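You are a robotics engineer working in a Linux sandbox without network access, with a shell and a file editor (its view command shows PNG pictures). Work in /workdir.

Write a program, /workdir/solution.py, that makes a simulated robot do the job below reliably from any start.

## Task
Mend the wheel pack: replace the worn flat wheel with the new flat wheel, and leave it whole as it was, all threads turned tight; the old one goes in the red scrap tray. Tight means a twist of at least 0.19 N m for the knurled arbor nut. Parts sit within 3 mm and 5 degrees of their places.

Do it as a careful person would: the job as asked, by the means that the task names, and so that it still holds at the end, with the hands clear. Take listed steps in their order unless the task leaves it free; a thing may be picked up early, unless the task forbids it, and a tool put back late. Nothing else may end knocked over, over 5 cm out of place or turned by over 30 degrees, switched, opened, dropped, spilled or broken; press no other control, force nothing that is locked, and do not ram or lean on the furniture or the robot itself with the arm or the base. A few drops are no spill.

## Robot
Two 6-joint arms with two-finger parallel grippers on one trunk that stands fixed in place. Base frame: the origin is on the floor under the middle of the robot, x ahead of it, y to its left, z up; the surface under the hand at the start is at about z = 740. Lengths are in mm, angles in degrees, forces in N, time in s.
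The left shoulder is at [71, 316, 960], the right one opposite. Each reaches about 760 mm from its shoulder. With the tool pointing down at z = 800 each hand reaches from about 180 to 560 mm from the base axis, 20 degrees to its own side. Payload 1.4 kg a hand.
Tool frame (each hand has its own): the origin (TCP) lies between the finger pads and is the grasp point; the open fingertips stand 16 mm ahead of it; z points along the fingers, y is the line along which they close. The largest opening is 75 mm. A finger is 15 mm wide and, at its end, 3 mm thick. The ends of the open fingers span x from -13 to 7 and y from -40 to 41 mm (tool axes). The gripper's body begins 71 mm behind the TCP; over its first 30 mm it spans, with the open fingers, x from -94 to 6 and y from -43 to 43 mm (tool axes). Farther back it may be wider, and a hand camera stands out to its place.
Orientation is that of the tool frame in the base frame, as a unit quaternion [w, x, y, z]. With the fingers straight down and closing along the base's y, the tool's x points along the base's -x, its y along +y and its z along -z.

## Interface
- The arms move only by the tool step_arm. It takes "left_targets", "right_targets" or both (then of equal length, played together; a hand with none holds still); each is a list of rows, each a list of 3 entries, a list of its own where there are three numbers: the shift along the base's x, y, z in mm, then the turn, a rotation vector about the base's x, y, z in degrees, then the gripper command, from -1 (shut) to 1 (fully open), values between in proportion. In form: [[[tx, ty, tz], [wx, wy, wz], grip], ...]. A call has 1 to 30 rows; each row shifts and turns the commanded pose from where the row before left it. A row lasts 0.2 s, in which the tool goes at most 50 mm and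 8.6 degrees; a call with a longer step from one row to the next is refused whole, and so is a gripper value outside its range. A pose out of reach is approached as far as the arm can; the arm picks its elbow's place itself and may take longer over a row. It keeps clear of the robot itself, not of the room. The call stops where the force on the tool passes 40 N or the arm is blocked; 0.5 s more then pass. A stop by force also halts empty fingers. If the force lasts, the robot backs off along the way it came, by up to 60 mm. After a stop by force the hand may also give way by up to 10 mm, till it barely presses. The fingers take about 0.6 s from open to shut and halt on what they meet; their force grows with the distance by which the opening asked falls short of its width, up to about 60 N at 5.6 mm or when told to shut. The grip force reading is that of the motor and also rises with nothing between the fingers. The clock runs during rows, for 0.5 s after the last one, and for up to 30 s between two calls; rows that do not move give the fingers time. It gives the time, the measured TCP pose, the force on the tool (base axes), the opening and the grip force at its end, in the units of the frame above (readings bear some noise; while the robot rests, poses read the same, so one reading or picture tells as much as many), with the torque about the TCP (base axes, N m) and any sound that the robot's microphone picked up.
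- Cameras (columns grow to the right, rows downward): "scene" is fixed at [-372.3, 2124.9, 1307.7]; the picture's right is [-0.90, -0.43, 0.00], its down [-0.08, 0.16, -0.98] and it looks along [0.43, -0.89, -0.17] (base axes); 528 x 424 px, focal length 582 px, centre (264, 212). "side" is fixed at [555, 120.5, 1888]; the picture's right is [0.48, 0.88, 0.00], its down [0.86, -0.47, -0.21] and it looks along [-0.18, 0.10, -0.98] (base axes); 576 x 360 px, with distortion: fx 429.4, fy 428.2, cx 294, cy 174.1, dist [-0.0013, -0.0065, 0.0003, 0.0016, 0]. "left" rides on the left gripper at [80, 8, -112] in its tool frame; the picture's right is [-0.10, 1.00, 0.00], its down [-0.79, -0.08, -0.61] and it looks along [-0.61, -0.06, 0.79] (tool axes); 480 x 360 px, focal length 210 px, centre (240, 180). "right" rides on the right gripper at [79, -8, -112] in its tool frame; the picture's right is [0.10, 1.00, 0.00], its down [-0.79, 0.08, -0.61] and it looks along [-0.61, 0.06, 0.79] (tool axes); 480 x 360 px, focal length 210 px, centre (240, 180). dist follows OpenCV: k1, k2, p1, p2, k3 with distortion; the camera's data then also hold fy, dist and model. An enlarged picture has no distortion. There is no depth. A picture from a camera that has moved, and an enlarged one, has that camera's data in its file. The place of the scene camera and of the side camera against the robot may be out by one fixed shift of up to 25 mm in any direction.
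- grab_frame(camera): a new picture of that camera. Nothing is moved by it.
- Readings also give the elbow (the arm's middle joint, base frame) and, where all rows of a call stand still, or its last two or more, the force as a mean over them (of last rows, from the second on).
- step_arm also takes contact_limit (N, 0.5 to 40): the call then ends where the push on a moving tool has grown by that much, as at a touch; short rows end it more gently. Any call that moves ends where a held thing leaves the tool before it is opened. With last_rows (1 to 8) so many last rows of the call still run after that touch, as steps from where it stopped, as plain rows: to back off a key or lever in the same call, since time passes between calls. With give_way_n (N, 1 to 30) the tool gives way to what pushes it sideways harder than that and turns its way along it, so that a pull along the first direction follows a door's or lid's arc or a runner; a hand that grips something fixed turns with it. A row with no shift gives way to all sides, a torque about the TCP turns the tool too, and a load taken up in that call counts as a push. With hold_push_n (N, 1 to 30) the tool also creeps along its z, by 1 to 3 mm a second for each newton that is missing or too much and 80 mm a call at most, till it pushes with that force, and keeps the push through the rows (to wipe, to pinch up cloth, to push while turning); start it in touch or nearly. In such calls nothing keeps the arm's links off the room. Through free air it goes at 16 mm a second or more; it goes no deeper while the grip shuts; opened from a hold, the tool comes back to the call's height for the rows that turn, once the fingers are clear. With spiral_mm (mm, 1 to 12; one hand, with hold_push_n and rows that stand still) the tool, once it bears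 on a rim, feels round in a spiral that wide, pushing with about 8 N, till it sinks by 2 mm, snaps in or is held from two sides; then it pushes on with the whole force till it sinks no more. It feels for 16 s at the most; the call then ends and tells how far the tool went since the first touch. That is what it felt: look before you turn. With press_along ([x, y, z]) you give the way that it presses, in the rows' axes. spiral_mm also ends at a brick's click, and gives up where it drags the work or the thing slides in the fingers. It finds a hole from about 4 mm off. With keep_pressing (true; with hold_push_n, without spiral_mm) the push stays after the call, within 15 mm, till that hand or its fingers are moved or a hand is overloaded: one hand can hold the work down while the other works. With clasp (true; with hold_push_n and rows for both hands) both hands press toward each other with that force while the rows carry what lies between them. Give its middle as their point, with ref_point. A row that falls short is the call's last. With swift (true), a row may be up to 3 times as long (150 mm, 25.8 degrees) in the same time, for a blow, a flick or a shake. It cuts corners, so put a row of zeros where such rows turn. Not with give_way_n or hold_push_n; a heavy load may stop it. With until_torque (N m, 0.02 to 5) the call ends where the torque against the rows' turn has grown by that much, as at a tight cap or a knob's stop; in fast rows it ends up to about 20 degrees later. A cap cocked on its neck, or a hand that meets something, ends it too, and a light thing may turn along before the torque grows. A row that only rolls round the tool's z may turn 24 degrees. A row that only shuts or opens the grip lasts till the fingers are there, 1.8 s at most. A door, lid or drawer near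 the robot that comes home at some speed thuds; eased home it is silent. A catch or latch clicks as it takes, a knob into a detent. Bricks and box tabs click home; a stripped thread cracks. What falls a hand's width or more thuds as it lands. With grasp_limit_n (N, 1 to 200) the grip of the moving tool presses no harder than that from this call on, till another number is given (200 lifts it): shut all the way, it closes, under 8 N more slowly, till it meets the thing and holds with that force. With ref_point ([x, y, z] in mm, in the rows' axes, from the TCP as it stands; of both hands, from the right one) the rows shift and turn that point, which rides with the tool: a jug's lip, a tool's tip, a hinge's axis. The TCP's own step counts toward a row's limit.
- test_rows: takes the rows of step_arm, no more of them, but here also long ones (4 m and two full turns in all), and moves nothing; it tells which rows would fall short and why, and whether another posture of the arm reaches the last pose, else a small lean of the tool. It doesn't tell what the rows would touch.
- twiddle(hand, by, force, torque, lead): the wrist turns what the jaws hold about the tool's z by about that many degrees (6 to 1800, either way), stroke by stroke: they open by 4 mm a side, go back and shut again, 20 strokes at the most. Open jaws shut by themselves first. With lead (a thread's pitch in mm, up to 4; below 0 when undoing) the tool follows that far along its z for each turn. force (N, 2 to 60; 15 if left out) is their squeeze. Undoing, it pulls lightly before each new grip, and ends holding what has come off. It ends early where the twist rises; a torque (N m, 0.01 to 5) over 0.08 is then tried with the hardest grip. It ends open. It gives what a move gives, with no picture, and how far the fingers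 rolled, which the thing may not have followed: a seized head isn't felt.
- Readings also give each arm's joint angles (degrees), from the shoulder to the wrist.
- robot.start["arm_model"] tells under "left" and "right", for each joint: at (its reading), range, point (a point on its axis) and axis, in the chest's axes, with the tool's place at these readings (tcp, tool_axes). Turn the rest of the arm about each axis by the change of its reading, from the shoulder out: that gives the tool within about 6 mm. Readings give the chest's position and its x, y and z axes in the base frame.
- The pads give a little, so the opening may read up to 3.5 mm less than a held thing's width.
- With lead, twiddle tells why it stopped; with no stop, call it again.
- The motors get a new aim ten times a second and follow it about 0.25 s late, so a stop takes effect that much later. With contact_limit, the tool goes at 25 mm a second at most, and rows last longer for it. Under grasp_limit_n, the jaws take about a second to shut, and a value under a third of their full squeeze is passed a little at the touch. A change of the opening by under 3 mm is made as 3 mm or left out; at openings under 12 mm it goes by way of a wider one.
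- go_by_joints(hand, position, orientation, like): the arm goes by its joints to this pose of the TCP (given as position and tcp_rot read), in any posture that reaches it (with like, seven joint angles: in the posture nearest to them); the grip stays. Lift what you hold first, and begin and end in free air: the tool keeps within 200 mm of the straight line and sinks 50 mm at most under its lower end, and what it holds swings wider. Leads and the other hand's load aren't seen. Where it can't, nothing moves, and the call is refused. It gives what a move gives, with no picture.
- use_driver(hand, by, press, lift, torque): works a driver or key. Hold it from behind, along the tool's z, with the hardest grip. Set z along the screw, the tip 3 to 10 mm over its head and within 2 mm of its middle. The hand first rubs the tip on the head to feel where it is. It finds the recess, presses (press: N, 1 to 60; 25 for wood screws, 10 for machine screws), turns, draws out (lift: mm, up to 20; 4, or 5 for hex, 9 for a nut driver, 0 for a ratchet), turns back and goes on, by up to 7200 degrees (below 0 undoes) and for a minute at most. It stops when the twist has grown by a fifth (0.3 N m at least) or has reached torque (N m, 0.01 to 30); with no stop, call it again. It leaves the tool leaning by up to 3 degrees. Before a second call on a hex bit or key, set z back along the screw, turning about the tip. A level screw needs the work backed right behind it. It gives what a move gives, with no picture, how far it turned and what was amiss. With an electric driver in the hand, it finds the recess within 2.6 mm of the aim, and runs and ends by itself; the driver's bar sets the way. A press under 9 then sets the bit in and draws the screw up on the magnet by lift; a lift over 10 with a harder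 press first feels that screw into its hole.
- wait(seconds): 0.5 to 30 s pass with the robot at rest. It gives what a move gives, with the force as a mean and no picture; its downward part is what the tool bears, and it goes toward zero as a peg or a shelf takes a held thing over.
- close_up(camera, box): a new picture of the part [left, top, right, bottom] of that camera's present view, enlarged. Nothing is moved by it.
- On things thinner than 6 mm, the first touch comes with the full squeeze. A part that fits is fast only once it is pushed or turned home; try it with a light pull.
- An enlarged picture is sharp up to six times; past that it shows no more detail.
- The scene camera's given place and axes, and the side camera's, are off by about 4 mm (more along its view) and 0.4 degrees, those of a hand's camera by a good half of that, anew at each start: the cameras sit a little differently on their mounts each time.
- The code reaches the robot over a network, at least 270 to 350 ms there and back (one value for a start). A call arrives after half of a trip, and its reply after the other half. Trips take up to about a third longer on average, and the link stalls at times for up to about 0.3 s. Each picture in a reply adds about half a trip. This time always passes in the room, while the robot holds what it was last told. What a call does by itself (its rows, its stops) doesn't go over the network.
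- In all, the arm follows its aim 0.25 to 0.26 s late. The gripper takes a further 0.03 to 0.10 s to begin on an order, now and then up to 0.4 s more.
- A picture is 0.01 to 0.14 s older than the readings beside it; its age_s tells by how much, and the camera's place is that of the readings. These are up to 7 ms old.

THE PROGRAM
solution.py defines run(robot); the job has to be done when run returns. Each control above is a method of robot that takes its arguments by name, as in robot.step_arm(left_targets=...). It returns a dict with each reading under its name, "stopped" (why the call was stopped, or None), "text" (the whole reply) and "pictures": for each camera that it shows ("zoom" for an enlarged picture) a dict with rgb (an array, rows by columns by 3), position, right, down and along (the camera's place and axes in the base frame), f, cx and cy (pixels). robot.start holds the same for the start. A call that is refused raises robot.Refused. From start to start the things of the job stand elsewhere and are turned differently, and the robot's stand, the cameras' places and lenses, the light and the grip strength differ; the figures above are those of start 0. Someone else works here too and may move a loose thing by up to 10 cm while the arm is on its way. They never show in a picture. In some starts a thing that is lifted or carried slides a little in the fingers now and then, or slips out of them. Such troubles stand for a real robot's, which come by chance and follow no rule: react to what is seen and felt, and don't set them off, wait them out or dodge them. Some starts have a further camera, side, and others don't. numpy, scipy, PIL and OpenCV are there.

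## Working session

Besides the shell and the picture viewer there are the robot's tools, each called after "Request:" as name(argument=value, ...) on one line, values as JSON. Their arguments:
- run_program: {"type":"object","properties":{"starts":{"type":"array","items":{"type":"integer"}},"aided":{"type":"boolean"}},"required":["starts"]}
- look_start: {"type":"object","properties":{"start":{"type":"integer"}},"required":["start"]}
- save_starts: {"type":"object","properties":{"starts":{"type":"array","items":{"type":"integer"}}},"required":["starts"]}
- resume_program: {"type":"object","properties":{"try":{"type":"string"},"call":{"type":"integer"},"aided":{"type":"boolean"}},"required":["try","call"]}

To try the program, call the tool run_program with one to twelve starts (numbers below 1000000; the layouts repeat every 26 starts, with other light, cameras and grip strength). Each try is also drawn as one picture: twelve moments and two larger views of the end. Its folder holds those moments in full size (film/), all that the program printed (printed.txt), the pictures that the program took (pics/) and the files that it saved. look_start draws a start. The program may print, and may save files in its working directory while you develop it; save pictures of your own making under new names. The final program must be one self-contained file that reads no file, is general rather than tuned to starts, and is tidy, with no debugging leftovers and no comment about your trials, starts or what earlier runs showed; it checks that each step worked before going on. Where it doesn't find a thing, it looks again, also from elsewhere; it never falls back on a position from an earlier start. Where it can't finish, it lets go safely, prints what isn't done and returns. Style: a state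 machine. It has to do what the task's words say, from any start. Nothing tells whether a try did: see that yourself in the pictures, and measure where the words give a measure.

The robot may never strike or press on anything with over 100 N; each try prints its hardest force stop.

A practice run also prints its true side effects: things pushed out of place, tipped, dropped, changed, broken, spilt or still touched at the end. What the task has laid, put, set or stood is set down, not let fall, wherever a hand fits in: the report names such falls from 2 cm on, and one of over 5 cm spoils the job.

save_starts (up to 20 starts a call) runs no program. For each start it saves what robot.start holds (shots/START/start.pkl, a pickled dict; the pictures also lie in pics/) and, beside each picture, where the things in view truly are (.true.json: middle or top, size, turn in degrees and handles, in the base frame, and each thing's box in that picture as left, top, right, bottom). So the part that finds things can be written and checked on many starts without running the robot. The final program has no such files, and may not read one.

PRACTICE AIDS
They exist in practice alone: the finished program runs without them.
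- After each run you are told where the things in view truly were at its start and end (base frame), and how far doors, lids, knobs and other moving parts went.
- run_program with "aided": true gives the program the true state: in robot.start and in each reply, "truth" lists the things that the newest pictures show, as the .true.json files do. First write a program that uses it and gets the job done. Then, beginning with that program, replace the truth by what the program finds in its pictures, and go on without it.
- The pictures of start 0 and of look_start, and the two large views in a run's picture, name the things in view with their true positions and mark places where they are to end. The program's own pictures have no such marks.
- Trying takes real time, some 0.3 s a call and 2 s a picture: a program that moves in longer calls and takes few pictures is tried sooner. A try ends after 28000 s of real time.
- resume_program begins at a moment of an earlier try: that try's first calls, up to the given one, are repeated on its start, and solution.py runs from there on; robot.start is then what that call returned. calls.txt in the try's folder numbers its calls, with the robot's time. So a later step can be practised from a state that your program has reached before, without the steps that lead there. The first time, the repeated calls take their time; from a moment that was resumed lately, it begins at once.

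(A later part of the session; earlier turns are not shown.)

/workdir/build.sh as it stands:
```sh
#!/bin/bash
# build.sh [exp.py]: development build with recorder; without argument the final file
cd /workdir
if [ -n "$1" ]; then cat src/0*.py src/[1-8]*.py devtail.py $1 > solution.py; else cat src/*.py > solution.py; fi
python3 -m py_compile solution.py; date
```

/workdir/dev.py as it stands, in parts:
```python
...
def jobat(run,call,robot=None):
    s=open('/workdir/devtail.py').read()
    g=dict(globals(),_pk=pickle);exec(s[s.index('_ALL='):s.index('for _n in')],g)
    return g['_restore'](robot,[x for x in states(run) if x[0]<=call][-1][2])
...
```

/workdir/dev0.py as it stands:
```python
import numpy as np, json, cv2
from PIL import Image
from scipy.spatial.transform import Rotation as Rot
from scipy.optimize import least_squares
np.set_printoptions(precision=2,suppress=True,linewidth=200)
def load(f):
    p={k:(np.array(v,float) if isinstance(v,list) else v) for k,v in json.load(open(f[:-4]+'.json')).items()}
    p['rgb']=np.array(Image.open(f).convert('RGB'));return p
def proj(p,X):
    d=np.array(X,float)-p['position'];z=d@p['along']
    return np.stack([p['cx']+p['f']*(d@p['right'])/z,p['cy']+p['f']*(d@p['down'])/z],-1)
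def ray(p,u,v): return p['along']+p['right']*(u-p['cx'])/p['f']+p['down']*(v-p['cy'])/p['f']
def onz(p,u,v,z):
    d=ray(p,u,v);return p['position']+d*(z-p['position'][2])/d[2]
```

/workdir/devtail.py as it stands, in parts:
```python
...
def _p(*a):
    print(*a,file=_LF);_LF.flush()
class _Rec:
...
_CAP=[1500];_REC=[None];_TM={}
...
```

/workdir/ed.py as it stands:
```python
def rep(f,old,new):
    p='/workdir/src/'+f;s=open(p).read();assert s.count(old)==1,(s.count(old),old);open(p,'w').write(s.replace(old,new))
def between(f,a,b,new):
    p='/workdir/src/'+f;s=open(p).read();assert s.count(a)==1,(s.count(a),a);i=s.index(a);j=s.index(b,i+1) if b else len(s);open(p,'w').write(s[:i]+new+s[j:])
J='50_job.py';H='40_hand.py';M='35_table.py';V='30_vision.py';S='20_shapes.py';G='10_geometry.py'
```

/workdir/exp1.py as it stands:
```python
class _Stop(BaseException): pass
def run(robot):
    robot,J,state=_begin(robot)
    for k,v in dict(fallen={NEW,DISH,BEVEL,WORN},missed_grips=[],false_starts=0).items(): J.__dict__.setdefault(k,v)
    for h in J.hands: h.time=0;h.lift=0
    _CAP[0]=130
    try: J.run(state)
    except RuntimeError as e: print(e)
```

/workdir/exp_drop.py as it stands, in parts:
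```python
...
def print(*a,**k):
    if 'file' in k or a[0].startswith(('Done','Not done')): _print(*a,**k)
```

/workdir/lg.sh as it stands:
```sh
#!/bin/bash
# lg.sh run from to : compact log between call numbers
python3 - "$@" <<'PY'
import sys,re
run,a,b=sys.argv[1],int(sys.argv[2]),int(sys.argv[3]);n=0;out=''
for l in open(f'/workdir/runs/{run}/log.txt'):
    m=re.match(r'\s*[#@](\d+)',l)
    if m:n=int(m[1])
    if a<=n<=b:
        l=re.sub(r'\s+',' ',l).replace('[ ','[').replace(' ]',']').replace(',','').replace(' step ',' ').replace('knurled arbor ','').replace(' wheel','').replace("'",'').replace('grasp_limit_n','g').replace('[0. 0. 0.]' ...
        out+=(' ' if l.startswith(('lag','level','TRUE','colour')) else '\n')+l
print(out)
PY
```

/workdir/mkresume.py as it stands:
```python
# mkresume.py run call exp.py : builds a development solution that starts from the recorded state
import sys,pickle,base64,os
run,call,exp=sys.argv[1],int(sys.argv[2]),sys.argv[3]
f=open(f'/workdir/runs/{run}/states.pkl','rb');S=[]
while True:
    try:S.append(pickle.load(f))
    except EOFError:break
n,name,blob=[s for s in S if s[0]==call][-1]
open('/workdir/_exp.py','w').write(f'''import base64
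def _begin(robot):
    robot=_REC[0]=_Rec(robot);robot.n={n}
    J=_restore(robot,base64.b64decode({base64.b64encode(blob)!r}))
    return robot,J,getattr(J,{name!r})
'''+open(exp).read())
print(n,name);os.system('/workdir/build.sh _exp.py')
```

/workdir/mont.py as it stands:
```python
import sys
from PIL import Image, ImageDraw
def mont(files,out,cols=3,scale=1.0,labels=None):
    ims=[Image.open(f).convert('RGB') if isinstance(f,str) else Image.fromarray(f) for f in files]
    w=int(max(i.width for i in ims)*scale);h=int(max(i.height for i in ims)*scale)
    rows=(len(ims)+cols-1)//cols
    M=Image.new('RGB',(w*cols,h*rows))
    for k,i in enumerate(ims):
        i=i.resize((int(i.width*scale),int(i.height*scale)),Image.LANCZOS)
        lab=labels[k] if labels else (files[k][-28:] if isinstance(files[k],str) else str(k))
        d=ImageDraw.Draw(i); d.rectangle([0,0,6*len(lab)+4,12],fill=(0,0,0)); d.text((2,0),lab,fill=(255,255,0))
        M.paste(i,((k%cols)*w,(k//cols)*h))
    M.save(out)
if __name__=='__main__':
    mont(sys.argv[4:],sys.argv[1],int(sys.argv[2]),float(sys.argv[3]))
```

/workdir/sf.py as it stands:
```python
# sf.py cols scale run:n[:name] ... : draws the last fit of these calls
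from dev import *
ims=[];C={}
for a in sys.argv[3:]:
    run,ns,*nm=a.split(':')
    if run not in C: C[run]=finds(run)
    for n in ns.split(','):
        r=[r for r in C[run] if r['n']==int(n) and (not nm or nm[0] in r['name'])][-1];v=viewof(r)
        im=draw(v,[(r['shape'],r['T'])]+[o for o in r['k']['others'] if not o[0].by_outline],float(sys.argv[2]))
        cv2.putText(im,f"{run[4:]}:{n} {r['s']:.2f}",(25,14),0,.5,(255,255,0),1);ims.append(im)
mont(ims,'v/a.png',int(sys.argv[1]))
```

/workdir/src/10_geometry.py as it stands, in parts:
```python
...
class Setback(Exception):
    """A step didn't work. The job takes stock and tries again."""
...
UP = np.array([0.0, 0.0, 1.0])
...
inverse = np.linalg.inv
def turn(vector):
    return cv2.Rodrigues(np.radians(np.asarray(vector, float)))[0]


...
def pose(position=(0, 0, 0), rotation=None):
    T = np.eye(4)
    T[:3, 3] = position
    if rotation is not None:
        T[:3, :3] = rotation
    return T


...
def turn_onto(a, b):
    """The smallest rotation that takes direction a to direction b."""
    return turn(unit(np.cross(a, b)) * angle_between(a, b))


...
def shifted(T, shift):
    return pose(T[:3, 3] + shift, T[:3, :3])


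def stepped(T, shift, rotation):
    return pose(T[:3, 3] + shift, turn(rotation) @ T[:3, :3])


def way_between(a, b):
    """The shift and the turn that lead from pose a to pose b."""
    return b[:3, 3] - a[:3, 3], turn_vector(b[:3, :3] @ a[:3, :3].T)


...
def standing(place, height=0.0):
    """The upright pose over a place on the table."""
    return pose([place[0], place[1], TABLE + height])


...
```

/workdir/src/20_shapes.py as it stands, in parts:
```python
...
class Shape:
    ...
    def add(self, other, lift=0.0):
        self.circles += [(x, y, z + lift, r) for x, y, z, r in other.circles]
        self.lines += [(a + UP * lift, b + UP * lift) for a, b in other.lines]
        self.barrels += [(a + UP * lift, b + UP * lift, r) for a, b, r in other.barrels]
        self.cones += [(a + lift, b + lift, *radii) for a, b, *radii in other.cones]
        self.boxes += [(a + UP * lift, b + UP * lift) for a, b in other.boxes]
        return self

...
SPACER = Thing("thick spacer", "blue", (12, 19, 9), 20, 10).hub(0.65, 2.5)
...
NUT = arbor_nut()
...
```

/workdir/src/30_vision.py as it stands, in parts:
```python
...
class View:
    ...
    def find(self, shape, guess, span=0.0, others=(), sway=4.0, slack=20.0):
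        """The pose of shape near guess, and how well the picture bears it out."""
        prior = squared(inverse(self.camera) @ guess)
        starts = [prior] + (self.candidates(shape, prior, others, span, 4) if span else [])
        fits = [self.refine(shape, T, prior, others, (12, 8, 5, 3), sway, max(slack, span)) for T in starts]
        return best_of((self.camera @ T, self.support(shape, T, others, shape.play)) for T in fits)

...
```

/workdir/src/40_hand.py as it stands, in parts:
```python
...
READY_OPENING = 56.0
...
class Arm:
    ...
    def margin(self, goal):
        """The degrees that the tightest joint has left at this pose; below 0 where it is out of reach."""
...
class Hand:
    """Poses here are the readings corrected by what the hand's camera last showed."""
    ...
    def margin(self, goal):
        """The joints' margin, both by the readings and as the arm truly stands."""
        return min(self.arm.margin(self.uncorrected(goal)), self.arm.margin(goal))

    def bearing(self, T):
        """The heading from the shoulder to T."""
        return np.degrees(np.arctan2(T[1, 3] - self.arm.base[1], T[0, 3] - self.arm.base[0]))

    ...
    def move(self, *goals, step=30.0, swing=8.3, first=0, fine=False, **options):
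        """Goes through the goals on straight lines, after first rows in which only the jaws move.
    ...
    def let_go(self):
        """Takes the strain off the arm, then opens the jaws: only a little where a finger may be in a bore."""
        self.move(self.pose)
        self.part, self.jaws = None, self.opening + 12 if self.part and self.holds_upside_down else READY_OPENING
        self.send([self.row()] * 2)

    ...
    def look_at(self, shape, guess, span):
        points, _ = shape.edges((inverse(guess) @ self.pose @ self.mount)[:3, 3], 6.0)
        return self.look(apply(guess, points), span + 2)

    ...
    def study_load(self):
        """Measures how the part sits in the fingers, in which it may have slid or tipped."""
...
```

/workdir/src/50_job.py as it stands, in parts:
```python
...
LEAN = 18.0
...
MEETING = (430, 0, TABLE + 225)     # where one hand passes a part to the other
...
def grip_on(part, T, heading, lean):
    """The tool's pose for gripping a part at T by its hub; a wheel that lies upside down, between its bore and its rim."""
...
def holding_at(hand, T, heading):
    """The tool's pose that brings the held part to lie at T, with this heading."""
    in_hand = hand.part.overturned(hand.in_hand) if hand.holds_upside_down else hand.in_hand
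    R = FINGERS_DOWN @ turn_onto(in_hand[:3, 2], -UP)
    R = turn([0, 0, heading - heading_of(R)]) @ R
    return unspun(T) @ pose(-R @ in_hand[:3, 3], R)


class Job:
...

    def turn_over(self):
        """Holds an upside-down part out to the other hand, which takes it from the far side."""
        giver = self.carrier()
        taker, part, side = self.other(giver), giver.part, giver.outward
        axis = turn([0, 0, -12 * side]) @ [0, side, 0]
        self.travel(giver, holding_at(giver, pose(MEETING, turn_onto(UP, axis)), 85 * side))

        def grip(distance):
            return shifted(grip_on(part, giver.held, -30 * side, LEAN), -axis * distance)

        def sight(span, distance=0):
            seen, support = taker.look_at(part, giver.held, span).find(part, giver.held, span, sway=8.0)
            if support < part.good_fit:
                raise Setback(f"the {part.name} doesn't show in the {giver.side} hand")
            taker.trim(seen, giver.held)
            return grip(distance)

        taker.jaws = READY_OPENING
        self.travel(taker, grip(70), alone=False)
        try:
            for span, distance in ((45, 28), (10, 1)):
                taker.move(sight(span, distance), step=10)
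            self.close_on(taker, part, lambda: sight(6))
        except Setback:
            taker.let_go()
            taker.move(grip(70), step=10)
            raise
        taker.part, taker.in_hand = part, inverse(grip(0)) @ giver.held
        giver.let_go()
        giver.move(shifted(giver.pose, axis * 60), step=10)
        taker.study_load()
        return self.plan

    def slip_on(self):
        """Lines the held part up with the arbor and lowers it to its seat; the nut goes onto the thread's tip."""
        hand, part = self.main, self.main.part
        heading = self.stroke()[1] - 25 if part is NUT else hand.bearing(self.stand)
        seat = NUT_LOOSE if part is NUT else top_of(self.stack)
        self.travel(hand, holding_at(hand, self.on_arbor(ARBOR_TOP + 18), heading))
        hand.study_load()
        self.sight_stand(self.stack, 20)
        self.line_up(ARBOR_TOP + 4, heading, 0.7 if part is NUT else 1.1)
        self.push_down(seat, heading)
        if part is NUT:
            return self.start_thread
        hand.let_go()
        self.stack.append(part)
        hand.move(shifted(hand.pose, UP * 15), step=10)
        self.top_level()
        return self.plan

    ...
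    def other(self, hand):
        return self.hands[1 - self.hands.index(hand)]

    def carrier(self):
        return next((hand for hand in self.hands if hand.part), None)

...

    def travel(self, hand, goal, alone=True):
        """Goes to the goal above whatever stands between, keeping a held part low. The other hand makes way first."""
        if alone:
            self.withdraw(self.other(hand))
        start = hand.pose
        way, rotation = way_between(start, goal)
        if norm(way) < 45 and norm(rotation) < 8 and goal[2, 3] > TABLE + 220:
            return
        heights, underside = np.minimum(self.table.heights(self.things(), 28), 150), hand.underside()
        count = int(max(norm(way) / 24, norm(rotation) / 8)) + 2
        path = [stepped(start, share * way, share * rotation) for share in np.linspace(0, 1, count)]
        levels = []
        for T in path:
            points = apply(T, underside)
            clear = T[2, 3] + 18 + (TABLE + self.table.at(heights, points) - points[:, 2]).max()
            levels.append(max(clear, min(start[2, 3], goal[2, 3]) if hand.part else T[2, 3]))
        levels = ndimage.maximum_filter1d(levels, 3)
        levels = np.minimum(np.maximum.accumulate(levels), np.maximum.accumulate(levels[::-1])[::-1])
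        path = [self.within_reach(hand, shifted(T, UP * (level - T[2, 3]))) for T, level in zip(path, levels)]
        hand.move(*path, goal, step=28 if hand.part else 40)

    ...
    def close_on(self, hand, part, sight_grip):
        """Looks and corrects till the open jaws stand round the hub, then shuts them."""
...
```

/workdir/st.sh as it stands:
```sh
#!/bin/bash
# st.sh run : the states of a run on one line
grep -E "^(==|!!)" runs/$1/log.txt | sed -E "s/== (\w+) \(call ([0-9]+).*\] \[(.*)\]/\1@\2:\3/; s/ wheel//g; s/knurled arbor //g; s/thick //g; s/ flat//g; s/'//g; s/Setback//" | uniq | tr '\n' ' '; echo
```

```bash
cd /workdir; ./st.sh 020_start130; ./lg.sh 020_start130 146 200 | cut -c1-210
```

```text
trace@142: pick_up@146: turn_over@157:dish set_down@171:dish !!  set_down ("the right hand didnt get there: out of reach") recover@173:dish set_down@173:dish !!  set_down ("the right hand didnt get there: out of reach") recover@174:dish set_down@174:dish !!  set_down ("the right hand didnt get there: out of reach") recover@175:dish set_down@175:dish pull_off@184: set_down@196:spacer pull_off@207: set_down@218:bevel pull_off@229: set_down@242:worn pick_up@252: slip_on@263:new !!  slip_on RuntimeError(dev cap) 

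@146 find dish span 35 s=0.31 at [362.7 498.27 738.77] d [-1.3 -1.73 -1.23] rot [0.61 1.04 0.]
@146 find dish span 35 s=0.80 at [361.86 497.17 757.27] d [-2.14 -2.83 1.27] rot [1.36 0.03 -0.]
@146 find dish span 8 s=0.80 at [361.86 497.17 757.28] d [-0. -0. 0.] rot [0. -0. 0.] colour red 12 12
== pick_up (call 146 cpu 2) [worn flat bevel thick spacer] []
#147 t299 l n8 [-4. 76.9 -110.1] [1. -0.2 6.6] -> [339.1 528.7 832.1] F [-0.1 0.0 2.3] T [-0.07 0.05 -0.02] w 56.3 0.1 lag [-0.1 0.2 0.8] [0.31 -0.04 0.06]
@148 find dish span 45 s=0.79 at [355.45 501.91 756.68] d [-6.41 4.74 -0.6] rot [0.29 1.08 0.03]
@148 find dish span 45 s=0.27 at [356.2 502.67 738.83] d [-5.65 5.12 -2.45] rot [1.38 -0.59 -0.01]
@148 find dish span 8 s=0.79 at [355.45 501.91 756.68] d 0 rot [-0. 0. 0.] colour red 10 12
#149 t302 l n5 [-6.4 4.8 -43.1] [0.3 1.1 0.1] -> [333.2 532.9 788.0] F [-0.8 -0.6 1.7] T [-0.05 0.03 -0.01] w 56.3 0.1 lag [0.4 -0.4 -0.2] [0.21 -0.24 0.05]
@150 find dish span 10 s=0.87 at [355.4 501.43 756.22] d [-0.05 -0.47 -0.46] rot [0.16 -0.08 -0.01]
@150 find dish span 10 s=0.29 at [356.81 502.43 738.57] d [1.67 0.06 -2.12] rot [0.09 0.08 0.] colour red 8 11
#151 t304 l n3 [0. -0.5 -21.4] [0.2 -0.1 0.] -> [333.1 531.5 766.2] F [-0.5 -0.4 3.0] T [-0.07 0.06 -0.04] w 56.3 0.1 lag [0.3 -1.3 -0.6] [-0.01 -0. -0.08]
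@152 find dish span 6 s=0.86 at [356.24 500.4 755.69] d [0.85 -1.03 -0.53] rot [-0.02 -0.03 -0.]
@152 find dish span 6 s=0.26 at [356.51 501.07 738.59] d [1.4 -0.86 -1.63] rot [0.43 -1.59 -0.06] colour red 8 11
#153 t306 l n1 [0.6 -0.4 -1.2] [-0.1 0. 0.] -> [333.4 531.3 764.8] F [-3.3 -1.9 1.4] T [-0.02 0.04 -0.05] w 56.3 0.1 lag [-0. -1.1 -0.8] [-0.01 -0.04 -0.1]
@154 find dish span 6 s=0.86 at [356.41 500.16 755.62] d [0.16 -0.24 -0.07] rot [-0. -0.05 -0.]
@154 find dish span 6 s=0.26 at [347.93 498.29 745.44] d [-8.03 -2.61 5.74] rot [0.38 -1.47 -0.05] colour red 8 11
#155 t313 l n2 0 0 {g: 50.0} -> [333.0 532.0 765.3] F [-0.9 -0.7 0.0] T [0.03 -0.05 0.0] w 33.0 46.0 lag [-0.4 -0.4 -0.3] [-0.09 -0.18 -0.13]
#156 t315 l n5 [-0.4 -0.4 35.7] [-0.1 -0.2 -0.1] -> [332.9 530.9 799.2] F [-0.9 -1.2 -2.8] T [0.05 -0.06 0.0] w 33.0 46.0 lag [-0.1 -1.1 -2.1] [-0.19 0.32 -0.03]
@157 find dish span 5 s=0.88 at [351.39 506.74 790.19] d [-4.06 6.59 0.21] rot [0.1 0.21 0.] TRUE dish [352.0 501.0 781.0] -131.0 180 [773.0 790.0]
== turn_over (call 157 cpu 4) [worn flat bevel thick spacer] [dish]
#158 t323 l n29 [76. -501.8 176.3] [-75.9 54.8 39.8] -> [408.8 31.9 973.4] F [-2.1 -0.7 -2.5] T [0.05 -0.02 0.01] w 32.8 45.9 lag [-0.2 1.7 -4.2] [1.08 0.07 -0.05]
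#159 t326 r n15 [110.4 247. -60.5] [90.3 18.6 -33.3] -> [413.2 -69.8 953.2] F [-0.3 -0.6 1.3] T [0.0 0.01 0.02] w 56.0 0.0 lag [-0. 0.5 1.3] [-0.08 0.24 -0.13]
@160 find dish span 45 s=0.78 at [454.18 27.96 964.22] d [21.1 10.55 3.55] rot [6.11 -1.27 -1.78]
#161 t329 r n6 [26.7 52.4 -7.9] [6. -1.2 -1.9] -> [438.6 -18.2 943.7] F [-0.6 -1.8 0.2] T [-0.04 0.0 0.01] w 56.0 0.1 lag [-1.3 -0.3 -0.3] [-0.17 0.13 0.11]
@162 find dish span 10 s=0.81 at [431.41 20.5 966.82] d [-1.67 3.1 6.15] rot [0.45 -0.1 -0.01]
#163 t331 r n4 [3.9 29.6 5.7] [0.5 -0.1 -0.1] -> [442.8 12.1 950.7] F [1.9 -0.5 -1.4] T [0.01 0.1 0.06] w 56.0 0.4 lag [-1. 0.4 1.] [-0.24 -0.24 -0.03]
@164 find dish span 6 s=0.82 at [432.19 17.94 963.26] d [-0.89 0.53 2.59] rot [0. -0. 0.]
#165 t333 r n1 [0.1 -0.4 1.3] 0 -> [442.9 11.1 950.4] F [0.7 0.2 -1.8] T [0.03 -0.02 0.01] w 56.0 0.1 lag [-1. -0.2 -0.6] [-0.31 -0.12 -0.11]
@166 find dish span 6 s=0.83 at [433.87 16.56 960.81] d [0.79 -0.84 0.14] rot [0.02 -0. -0.06]
#167 t336 r n2 0 0 {g: 50.0} -> [442.7 11.3 951.3] F [0.7 -0.3 -0.6] T [-0.07 0.04 -0.03] w 38.9 46.6 lag [-1.2 -0. 0.3] [-0.19 -0.24 -0.22]
#168 t337 l n1 [-0.2 1.7 -4.2] [1.1 0.1 -0.1] -> [409.3 32.4 973.4] F [-3.5 -1.6 -0.5] T [-0.12 -0.01 0.03] w 32.6 45.4 lag [0.5 0.5 -0.] [0.22 0.04 0.17]
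#169 t338 l n2 0 0 -> [409.1 32.6 974.2] F [-1.1 0.0 -0.8] T [0.0 0.02 -0.01] w 44.6 0.0 lag [0.3 0.7 0.8] [0.22 0.22 -0.14]
#170 t340 l n7 [12.8 59.4 0.8] [0.2 0.2 -0.1] -> [422.9 90.9 974.8] F [-5.8 -1.5 1.1] T [-0.02 -0.06 0.01] w 44.6 0.1 lag [1.3 -0.4 0.6] [-0.12 -0.17 -0.19]
@171 find dish span 5 s=0.87 at [434.14 17.34 960.21] d [-0.01 -0.46 -0.04] rot [0.13 -0.03 0.15] TRUE dish [438.0 18.0 955.0] -23.0 95 [902.0 1007.0]
== set_down (call 171 cpu 5) [worn flat bevel thick spacer] [dish]
#172 t346 l n20 [-125.1 236.8 52.2] [56.5 -90.1 -69.8] -> [296.2 326.9 1026.3] F [0.8 -0.1 0.6] T [0.0 0.03 0.01] w 44.6 0.0 lag [-0.3 -1.2 -0.1] [0.04 0.12 0.1]
#173 t348 r n21 [-67.7 90.4 -158.1] [-85.6 -50.3 60.5] -> [446.2 12.2 873.0] F [-0.6 0.1 1.2] T [-0.03 0.06 -0.06] w 38.9 46.8 [right hand out of reach approached as far as the arm can: row 4 (row 4: joint 4 at
!! set_down Setback("the right hand didnt get there: out of reach")
== recover (call 173 cpu 6) [worn flat bevel thick spacer] [dish]
== set_down (call 173 cpu 6) [worn flat bevel thick spacer] [dish]
#174 t349 r n18 [-70. 89.5 -80.1] [-84.1 -50.4 61.8] -> [446.3 13.4 863.8] F [-1.7 -0.8 1.5] T [-0.02 0.07 0.04] w 38.9 46.4 [right hand out of reach approached as far as the arm can: row 1 (row 1: joint 4 at i
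!! set_down Setback("the right hand didnt get there: out of reach")
== recover (call 174 cpu 6) [worn flat bevel thick spacer] [dish]
== set_down (call 174 cpu 6) [worn flat bevel thick spacer] [dish]
#175 t351 r n18 [-70.1 88.3 -70.9] [-83.8 -50.6 62.3] -> [448.5 13.6 857.5] F [-1.2 -0.3 2.3] T [-0.01 0.0 0.01] w 38.9 46.6 [right hand out of reach approached as far as the arm can: row 1 (row 1: joint 4 at i
!! set_down Setback("the right hand didnt get there: out of reach")
== recover (call 175 cpu 6) [worn flat bevel thick spacer] [dish]
== set_down (call 175 cpu 7) [worn flat bevel thick spacer] [dish]
#176 t356 r n18 [-72.3 88.1 -64.6] [-83.4 -50.3 62.4] -> [374.2 101.4 795.9] F [-5.4 -5.9 1.5] T [-0.02 0.06 -0.02] w 38.9 47.0 lag [-2. -0.3 3.] [-0.33 0.82 0.71]
@177 find dish span 5 s=0.81 at [358.1 88.11 782.42] d [0.09 0.09 -0.01] rot [0. -0.13 0.] TRUE dish [371.0 105.0 778.0] 138.0 6 [764.0 792.0]
#179 t358 r n3 [0. -0.1 -24.] [0. 0.1 0.1] -> [375.2 101.3 771.7] F [-0.5 0.1 0.5] T [-0.02 0.06 0.0] w 38.9 46.9 lag [-1. -0.3 2.8] [-0.48 0.78 0.6]
#180 t360 r n4 [0. 0. -16.] 0 -> [375.0 101.4 764.8] F [-2.3 -2.7 17.2] T [-0.34 -0.2 -0.08] w 38.9 46.8 lag [-1.2 -0.2 11.9] [-0.53 0.88 0.62]
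#181 t361 r n1 [-1.2 -0.2 11.9] [-0.5 0.9 0.6] -> [375.2 101.5 768.1] F [-2.0 -3.3 1.7] T [0.0 -0.03 -0.06] w 38.9 46.1 lag [0.2 0.1 3.3] [-0.04 0.44 0.35]
#182 t363 r n2 0 0 -> [374.7 101.5 768.2] F [-1.4 -2.0 1.0] T [0.03 -0.04 -0.01] w 55.8 0.0 lag [-0.3 0.1 3.4] [-0.09 0.55 0.36]
#183 t364 r n3 [-0.3 0.1 33.4] [-0.1 0.5 0.4] -> [374.6 100.9 798.2] F [-0.1 0.6 -1.8] T [-0.01 -0.03 -0.04] w 55.8 0.0 lag [-0.1 -0.6 0.] [-0.38 0.47 0.31]
@184 find dish span 12 s=0.82 at [360.65 82.56 752.94] d [2.18 -5.06 1.12] rot [-5.55 -2.66 0.11]
@184 find dish span 12 s=0.72 at [360.57 84.97 767.88] d [1.86 -2.8 0.07] rot [-4.96 -0.94 0.08]
@184 find dish span 8 s=0.82 at [360.64 82.55 752.94] d [-0. -0. 0.] rot [-0. -0. 0.] colour red 11 11
== pull_off (call 184 cpu 8) [worn flat bevel thick spacer] []
#185 t371 r n22 [-56.6 -405.5 226.] [-2.9 -7.5 -41.4] -> [317.4 -303.1 1025.0] F [1.9 0.4 1.1] T [0.0 -0.01 -0.03] w 55.8 0.1 lag [-0.7 0.9 0.8] [-0.06 0.48 0.42]
#186 t374 l n13 [203.9 91.6 -134.4] [-1.3 5.4 26.1] -> [501.3 418.7 893.1] F [4.8 0.7 1.0] T [-0.04 0.1 -0.09] w 55.7 0.1 lag [0.9 -1. 1.1] [0.01 -0.02 -0.29]
@187 find pack span 8 s=0.74 at [506.64 413.26 739.68] d [0.03 0.99 -0.32] rot [0.08 0.08 0.09] colour blue 10 12 level 83.2 TRUE thick spacer [503.0 415.0 828.0] -90.0 0 [823.0 833.0]
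#188 t377 l n4 [0.2 0.8 -43.1] [0. 0.1 0.1] -> [501.3 420.6 849.1] F [-1.9 -0.6 2.8] T [-0.03 0.08 0.02] w 55.7 0.1 lag [0.7 0.1 0.2] [0.08 -0.11 -0.14]
@189 find pack span 8 s=0.70 at [506.68 412.56 739.48] d [0.07 0.29 -0.52] rot [-0.02 -0.1 -0.03] colour blue 9 12 level 83.2 TRUE thick spacer [503.0 415.0 828.0] -90.0 0 [823.0 833.0]
#190 t379 l n1 [-0.4 -0.3 -4.1] [0. -0.1 0.] -> [500.8 420.2 845.7] F [2.6 1.0 1.7] T [-0.03 0.01 -0.04] w 55.7 0.0 lag [0.6 0. 0.9] [0.08 -0.01 -0.14]
@191 find pack span 8 s=0.69 at [506.91 411.89 739.97] d [0.3 -0.38 -0.03] rot [0.01 0.06 -0.08] colour blue 9 12 level 83.2 TRUE thick spacer [503.0 415.0 828.0] -90.0 0 [823.0 833.0]
#192 t381 l n2 0 0 {g: 50.0} -> [501.0 420.4 844.8] F [-0.7 -0.1 -0.5] T [0.0 -0.02 -0.04] w 38.1 47.3 lag [0.8 0.2 -0.] [0.06 0.1 -0.14]
#193 t384 l n8 [0.8 0.2 44.3] [0.1 0.1 -0.1] -> [500.6 420.0 886.6] F [0.7 -0.3 -1.0] T [0.05 -0.01 0.02] w 38.1 47.6 lag [-0.4 -0.4 -2.5] [-0.05 0.12 -0.04]
#194 t385 l n1 [-0.1 0. 8.] [-0.1 0. 0.] -> [500.7 419.6 895.7] F [-0.6 -0.5 -1.7] T [0.02 -0.03 -0.02] w 38.1 47.6 lag [-0.2 -0.8 -1.4] [0.05 0.12 -0.04]
@195 find thick spacer span 5 s=0.89 at [506.15 411.8 874.37] d [-0.16 -0.09 0.6] rot [0.04 0.11 -0.] TRUE thick spacer [503.0 415.0 878.0] -90.0 0 [873.0 883.0]
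@196 find pack span 8 s=0.75 at [506.33 411.57 741.24] d [-0.27 -0.7 1.24] rot [-0.06 -0.06 0.01]
== set_down (call 196 cpu 10) [worn flat bevel] [thick spacer]
#197 t390 l n12 [-98.5 122.5 -94.4] [-1. -0.6 20.] -> [401.0 542.4 801.8] F [-1.0 0.0 1.1] T [-0.04 0.06 0.01] w 38.1 47.5 lag [-1.4 -0.5 -0.9] [0.16 0.24 -0.05]
@198 find thick spacer span 5 s=0.86 at [406.71 536.24 779.21] d [0.04 0.02 -0.05] rot [-0.05 0.02 0.] TRUE thick spacer [405.0 532.0 783.0] -70.0 1 [778.0 789.0]
#200 t392 l n3 [-0.1 -0.1 -23.9] [0. -0.1 0.] -> [401.3 542.5 779.2] F [0.1 0.2 1.9] T [0.0 0.04 -0.02] w 38.1 47.1 lag [-1. -0.3 0.4] [0.18 0.35 -0.16]
```

```bash
cd /workdir && cat > t2.py <<'EOF'
from dev import *
J=jobat('019_start201',100);A,B=J.hands
def pm(h,a,b):
    w,r=way_between(a,b);return [round(h.arm.margin(stepped(a,s*w,s*r))) for s in np.linspace(0,1,12)]
axis=turn([0,0,-12])@[0,1,0]
T=pose(MEETING,turn_onto(UP,axis));U=pose(MEETING,turn_onto(UP,-axis))
for name,h,g in (('giver',A,grip_on(NUT,T,85,18)),('taker',B,grip_on(NUT,U,-30,18))):
    for y in (0,80):
      for z in (150,225):
        for dh in (-30,0,40):
            P=standing([430,y*h.outward],z)
            print(name,y,z,dh,pm(h,g,grip_on(NUT,P,h.bearing(P)+dh*h.outward,18)))
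for p,z,dh in (((553,215),137,-70),((453,415),137,-70),((553,315),137,-90),((350,500),36,0),((350,250),36,50),((600,450),36,-50),((450,150),36,0)):
    P=standing(p,z);print(p,dh,pm(A,grip_on(NUT,T,85,18),grip_on(NUT,P,A.bearing(P)+dh,18)))
EOF
python3 t2.py
```

```text
giver 0 150 -30 [16, 14, -1, -1, -1, -1, -1, -1, -1, -1, 14, 29]
giver 0 150 0 [16, 20, 7, -1, -1, -1, -1, -1, -1, 10, 21, 33]
giver 0 150 40 [16, 23, 17, 12, 9, 7, 7, 8, 11, 15, 20, 26]
giver 0 225 -30 [16, 13, -1, -1, -1, -1, -1, -1, -1, -1, -1, 9]
giver 0 225 0 [16, 18, 4, -1, -1, -1, -1, -1, -1, -1, -1, 13]
giver 0 225 40 [16, 23, 15, 8, 2, -1, -1, -1, -1, -1, -1, 6]
giver 80 150 -30 [16, 14, -1, -1, -1, -1, -1, -1, -1, 10, 23, 36]
giver 80 150 0 [16, 19, 7, -1, -1, -1, -1, 2, 10, 19, 29, 39]
giver 80 150 40 [16, 23, 17, 12, 10, 9, 10, 12, 16, 21, 27, 34]
giver 80 225 -30 [16, 13, -1, -1, -1, -1, -1, -1, -1, -1, 6, 19]
giver 80 225 0 [16, 18, 4, -1, -1, -1, -1, -1, -1, 3, 12, 22]
giver 80 225 40 [16, 23, 14, 8, 4, 1, -1, 0, 2, 6, 11, 16]
taker 0 150 -30 [16, 29, 37, 35, 36, 39, 44, 47, 39, 34, 31, 29]
taker 0 150 0 [16, 28, 42, 42, 45, 49, 54, 55, 48, 42, 37, 33]
taker 0 150 40 [16, 26, 37, 46, 54, 60, 65, 59, 51, 43, 35, 26]
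taker 0 225 -30 [16, 29, 37, 35, 36, 39, 44, 36, 27, 19, 13, 9]
taker 0 225 0 [16, 28, 42, 42, 45, 49, 54, 45, 36, 28, 20, 13]
taker 0 225 40 [16, 26, 37, 46, 54, 60, 59, 49, 39, 29, 18, 6]
taker 80 150 -30 [16, 30, 36, 35, 36, 39, 44, 47, 41, 38, 36, 36]
taker 80 150 0 [16, 29, 41, 42, 44, 49, 54, 55, 49, 44, 41, 39]
taker 80 150 40 [16, 26, 37, 46, 54, 60, 66, 59, 52, 45, 39, 34]
taker 80 225 -30 [16, 30, 36, 35, 36, 39, 44, 37, 29, 24, 20, 19]
taker 80 225 0 [16, 29, 41, 42, 44, 49, 54, 45, 37, 31, 26, 22]
taker 80 225 40 [16, 26, 37, 46, 54, 60, 58, 49, 40, 32, 24, 16]
(553, 215) -70 [16, 3, -1, -1, -1, -1, -1, -1, -1, -1, -1, 10]
(453, 415) -70 [16, 6, -1, -1, -1, -1, -1, -1, -1, 8, 18, 29]
(553, 315) -90 [16, -1, -1, -1, -1, -1, -1, -1, -1, -1, -1, 1]
(350, 500) 0 [16, 21, 14, 12, 13, 16, 21, 28, 36, 46, 57, 54]
(350, 250) 50 [16, 24, 24, 23, 25, 27, 31, 36, 42, 49, 51, 43]
(600, 450) -50 [16, 6, -1, -1, -1, -1, -1, -1, -1, -1, -1, -1]
(450, 150) 0 [16, 20, 10, 5, 4, 7, 12, 19, 28, 38, 50, 63]
```

```bash
cd /workdir && cat > t.py <<'EOF'
from ed import *
between(J,'    def turn_over(self','    def slip_on(','''    def turn_over(self):
        """Holds an upside-down part out sideways; the other hand takes it from the far side and turns it upright."""
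        giver = self.carrier()
        taker, part, side = self.other(giver), giver.part, giver.outward
        axis = turn([0, 0, -12 * side]) @ [0, side, 0]
        self.go_beside_meeting(giver)
        self.travel(giver, holding_at(giver, pose(MEETING, turn_onto(UP, axis)), 85 * side))
        offered = giver.held

        def grip(distance=0):
            return shifted(grip_on(part, offered, -30 * side, LEAN), -axis * distance)

        def sight_grip(span, distance=0):
            nonlocal offered
            seen, support = taker.look_at(part, offered, span).find(part, offered, span, sway=8.0)
            if support < part.good_fit:
                raise Setback(f"the {part.name} doesn't show in the {giver.side} hand")
            offered = seen
            return grip(distance)

        taker.jaws = READY_OPENING
        self.travel(taker, grip(70), alone=False)
        try:
            for span, distance in ((45, 28), (10, 1)):
                taker.move(sight_grip(span, distance), step=10)
            self.close_on(taker, part, lambda: sight_grip(6))
        except Setback:
            taker.let_go()
            taker.move(grip(70), step=10)
            self.go_beside_meeting(giver)
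            raise
        giver.let_go()
        taker.part, taker.in_hand = part, inverse(grip()) @ offered
        giver.move(shifted(giver.pose, axis * 60), step=10)
        self.go_beside_meeting(taker)
        taker.study_load()
        return self.plan

''')
rep(J,'''    def travel(self, hand''','''    def go_beside_meeting(self, hand):
        """Takes the held part to a pose from which the wrist can swing it to the meeting place."""
        self.travel(hand, holding_at(hand, pose(np.add(MEETING, [0, 100 * hand.outward, -75])), 25 * hand.outward))

    def travel(self, hand''')
EOF
python3 t.py; python3 mkresume.py 018_start141 467 exp1.py
```

```text
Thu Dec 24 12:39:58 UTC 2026
467 start_thread
```

Request:
resume_program(try="018_start141", call=467, aided=true)

```text
start 141: the program ran to its end; ended at 982 s after 130 calls; force stops 0; side effects: wp nut is still touched; picture: runs/021_start141/film.png
truly, at the start (base frame, mm): new flat wheel middle [626.0, 68.0, 750.0], turned -171.0 degrees; bevel wheel middle [553.0, 265.0, 814.0], turned -90.0 degrees; thick spacer middle [553.0, 265.0, 828.0], turned -90.0 degrees; dish wheel middle [553.0, 265.0, 841.0], turned -90.0 degrees; knurled arbor nut middle [553.0, 265.0, 857.0], turned -90.0 degrees; worn flat wheel middle [553.0, 265.0, 794.0], turned -90.0 degrees; red scrap tray top [513.0, -305.0, 744.0], turned -90.0 degrees; desk code reader middle [503.0, 5.0, 769.0], turned -80.0 degrees; red scrap tray middle [513.0, -305.0, 751.0], turned -90.0 degrees
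truly, at the end (base frame, mm): new flat wheel middle [553.0, 265.0, 794.0], turned -152.0 degrees; bevel wheel middle [553.0, 265.0, 814.0], turned -92.0 degrees; thick spacer middle [553.0, 265.0, 828.0], turned -90.0 degrees; dish wheel middle [553.0, 265.0, 841.0], turned -90.0 degrees; knurled arbor nut middle [553.0, 265.0, 859.0], turned 66.0 degrees; worn flat wheel middle [517.0, -305.0, 754.0], turned -165.0 degrees; red scrap tray top [513.0, -305.0, 744.0], turned -90.0 degrees; desk code reader middle [503.0, 5.0, 769.0], turned -80.0 degrees; wheel pack leaflet middle [845.0, 144.0, 873.0], turned -96.0 degrees; red scrap tray middle [513.0, -305.0, 751.0], turned -90.0 degrees
Setback in start_thread: the nut's thread didn't take.
Setback in start_thread: the nut's thread didn't take.
dev cap
```

```bash
cd /workdir; ./st.sh 021_start141; ./lg.sh 021_start141 482 502 | cut -c1-190; rm -f v/a.png; python3 sf.py 3 1 021_start141:$(grep -oE "@(48[5-9]|49[0-9])" runs/021_start141/log.txt | tr -d @ | uniq | head -3 | paste -sd,)
```

```text
start_thread@467:nut !!  start_thread ("the nuts thread didnt take") recover@469:nut slip_on@470:nut start_thread@479:nut !!  start_thread ("the nuts thread didnt take") recover@481:nut turn_over@481:nut set_down@498:nut pick_up@509: pick_up@514: slip_on@525:nut start_thread@537:nut screw_on@542: !!  screw_on RuntimeError(dev cap) 

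#482 t747 l n18 [-127.9 -165. 28.] [-6.3 -0.5 113.5] -> [426.4 102.0 910.3] F [-1.2 0.9 -2.4] T [-0.03 -0.05 0.01] w 36.9 54.3 lag [-0.6 0.5 -4.2] [0.07 0.16 -0.17]
#483 t752 l n18 [6.6 -81. 59.4] [-71.3 62.8 43.5] -> [432.8 21.0 970.1] F [1.3 0.7 -4.4] T [0.04 -0.07 -0.02] w 36.9 55.0 lag [-0.8 0.5 -3.8] [1.33 -0.02 0.04]
#484 t756 r n15 [111.5 250.1 -58.4] [92.9 16. -28.] -> [415.1 -70.4 968.9] F [0.2 -0.2 1.2] T [-0.02 0.0 -0.01] w 56.1 0.1 lag [0.7 -0.2 0.4] [-0.17 -0.27 0.29]
@485 find nut span 45 s=0.64 at [436.74 27.04 968.25] d [4.21 10.87 7.12] rot [4.49 -0.97 0.52]
#486 t758 r n6 [13.1 51.9 5.7] [4.6 -0.4 0.6] -> [426.7 -17.2 973.3] F [-3.4 -2.0 3.3] T [-0.04 0.06 0.0] w 56.1 0.0 lag [-0.8 1.1 -0.9] [-0.27 -0. -0.09]
@487 find nut span 10 s=0.77 at [434.17 27.36 968.58] d [-2.57 0.32 0.33] rot [0.59 -0.04 -0.79]
#488 t760 r n3 [2.8 26.8 0.1] [0.4 -1. -0.9] -> [429.7 8.2 974.3] F [-1.4 -0.6 2.7] T [-0.05 0.08 -0.01] w 56.1 0.0 lag [-0.6 -0.3 -0.] [-0.22 -0.13 0.2]
@489 find nut span 6 s=0.78 at [433.59 26.93 968.] d [-0.58 -0.43 -0.58] rot [0.29 -0.04 -0.16]
#490 t762 r n1 [-0.6 0.2 -2.1] [0.2 -0.2 -0.1] -> [429.4 8.4 972.4] F [-0.8 0.0 2.2] T [-0.05 0.0 0.0] w 56.1 0.1 lag [-0.3 -0.3 0.2] [-0.42 0.07 0.3]
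@491 find nut span 6 s=0.78 at [433.59 27.03 968.17] d [-0.01 0.1 0.17] rot [-0.03 0.01 -0.04]
#492 t764 r n2 0 0 {g: 50.0} -> [429.9 8.0 971.6] F [1.2 0.2 -0.8] T [0.01 -0.01 0.03] w 36.9 55.0 lag [0.2 -0.7 -0.6] [-0.23 0.11 -0.15]
#493 t766 l n1 [-0.8 0.5 -3.8] [1.3 0. 0.] -> [432.4 22.1 968.4] F [-0.9 0.1 -0.7] T [0.04 0.02 0.05] w 36.9 55.2 lag [-0.4 1.1 -1.7] [0.27 0.05 0.17]
#494 t767 l n2 0 0 -> [432.0 21.4 969.7] F [3.5 0.6 0.0] T [-0.01 0.0 -0.03] w 48.7 0.0 lag [-0.8 0.4 -0.4] [0.4 0.04 0.16]
#495 t769 l n7 [11.7 59.1 -0.4] [0.4 0. 0.2] -> [444.7 80.0 970.7] F [-8.8 -3.0 1.8] T [-0.07 0.01 0.05] w 48.7 0.0 lag [0.2 -0.1 1.] [-0.24 0.04 0.09]
#496 t774 l n20 [-145. 242.6 56.5] [57. -91.2 -68.4] -> [299.4 322.7 1026.8] F [2.2 -1.0 2.7] T [-0.02 0.03 0.0] w 48.7 0.0 lag [-0.1 0. 0.6] [0.09 0.19 0.19]
#497 t778 r n17 [0.6 -107.8 -56.7] [-95. 18.7 2.7] -> [429.4 -98.7 915.8] F [3.2 0.6 0.7] T [0.01 0.05 0.07] w 36.9 54.9 lag [-0.9 0.4 0.3] [0.15 -0.15 0.04]
@498 find nut span 5 s=0.82 at [428.23 -98.4 889.46] d [-1.19 0.64 -0.56] rot [0.6 0.15 0.] TRUE nut [429.0 -106.0 900.0] 5.0 3 [891.0 909.0]
== set_down (call 498 cpu 4) [new flat bevel thick spacer dish] [nut]
#499 t782 r n12 [-20.9 106.2 -109.4] [-0.7 1.7 51.4] -> [408.2 7.7 806.6] F [0.5 1.0 0.6] T [0.02 -0.01 -0.03] w 36.9 54.5 lag [-1.2 0.6 0.5] [-0.38 -0.12 -0.3]
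@500 find nut span 5 s=0.86 at [406.83 8.77 780.27] d [-0.04 -0.09 0.08] rot [-0.13 -0.2 0.] TRUE nut [410.0 -1.0 789.0] 57.0 4 [780.0 798.0]
#502 t785 r n3 [0.1 0. -24.1] [0.2 0.2 0.] -> [407.6 7.9 782.7] F [-0.2 0.0 1.2] T [-0.04 0.03 -0.03] w 36.9 55.0 lag [-1.9 0.8 0.7] [-0.22 -0. -0.01]
```

View /workdir/v/a.png

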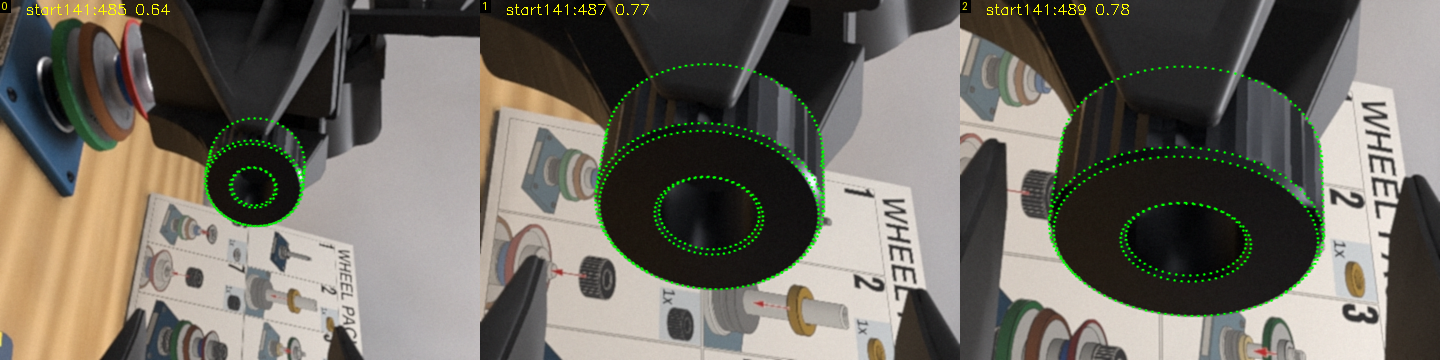

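```bash
cd /workdir && cat > t.py <<'EOF'
from ed import *
rep(J,'''            if support < part.good_fit:
                raise Setback(f"the {part.name} doesn't show in the {giver''','''            if support < 0.5:
                raise Setback(f"the {part.name} doesn't show in the {giver''')
EOF
python3 t.py; cat > exp_drop.py <<'EOF'
import sys as _sys
_send1=Hand.send
_RNG=[None];_N=[0]
def _dsend(self,rows,**k):
    st=_sys._getframe(3).f_code.co_name
    if self.part and _N[0]<3 and len(rows)>=6 and _sys._getframe(2).f_code.co_name=='travel' and _RNG[0].random()<dict(set_down=.35,scrap=.3,slip_on=.12).get(st,0)*(.3 if self.part is SPACER else 1):
        _N[0]+=1
        i=int(_RNG[0].integers(1,min(len(rows),7) if st=='set_down' else len(rows)));rows=[list(r) for r in rows[:i+1]]
        rows[i][2]=2*48/75-1
        rows+=[[[0,0,0],[0,0,0],2*48/75-1],[[0,0,0],[0,0,0],-1]]
        _p('DROP',self.part.name,i);print('Test drop')
    return _send1(self,rows,**k)
Hand.send=_dsend
def run(robot):
    _RNG[0]=np.random.default_rng(int(np.asarray(robot.start['pictures']['left']['rgb']).sum()))
    _CAP[0]=1000
    robot=_REC[0]=_Rec(robot);J=Job(robot)
    try: J.run(J.survey)
    finally: _p(_TM,'cpu',_time.process_time())
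_print=print
def print(*a,**k):
    if 'file' in k or a[0].startswith(('Done','Not done')): _print(*a,**k)
EOF
./build.sh exp_drop.py
```

```text
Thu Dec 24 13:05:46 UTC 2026
```

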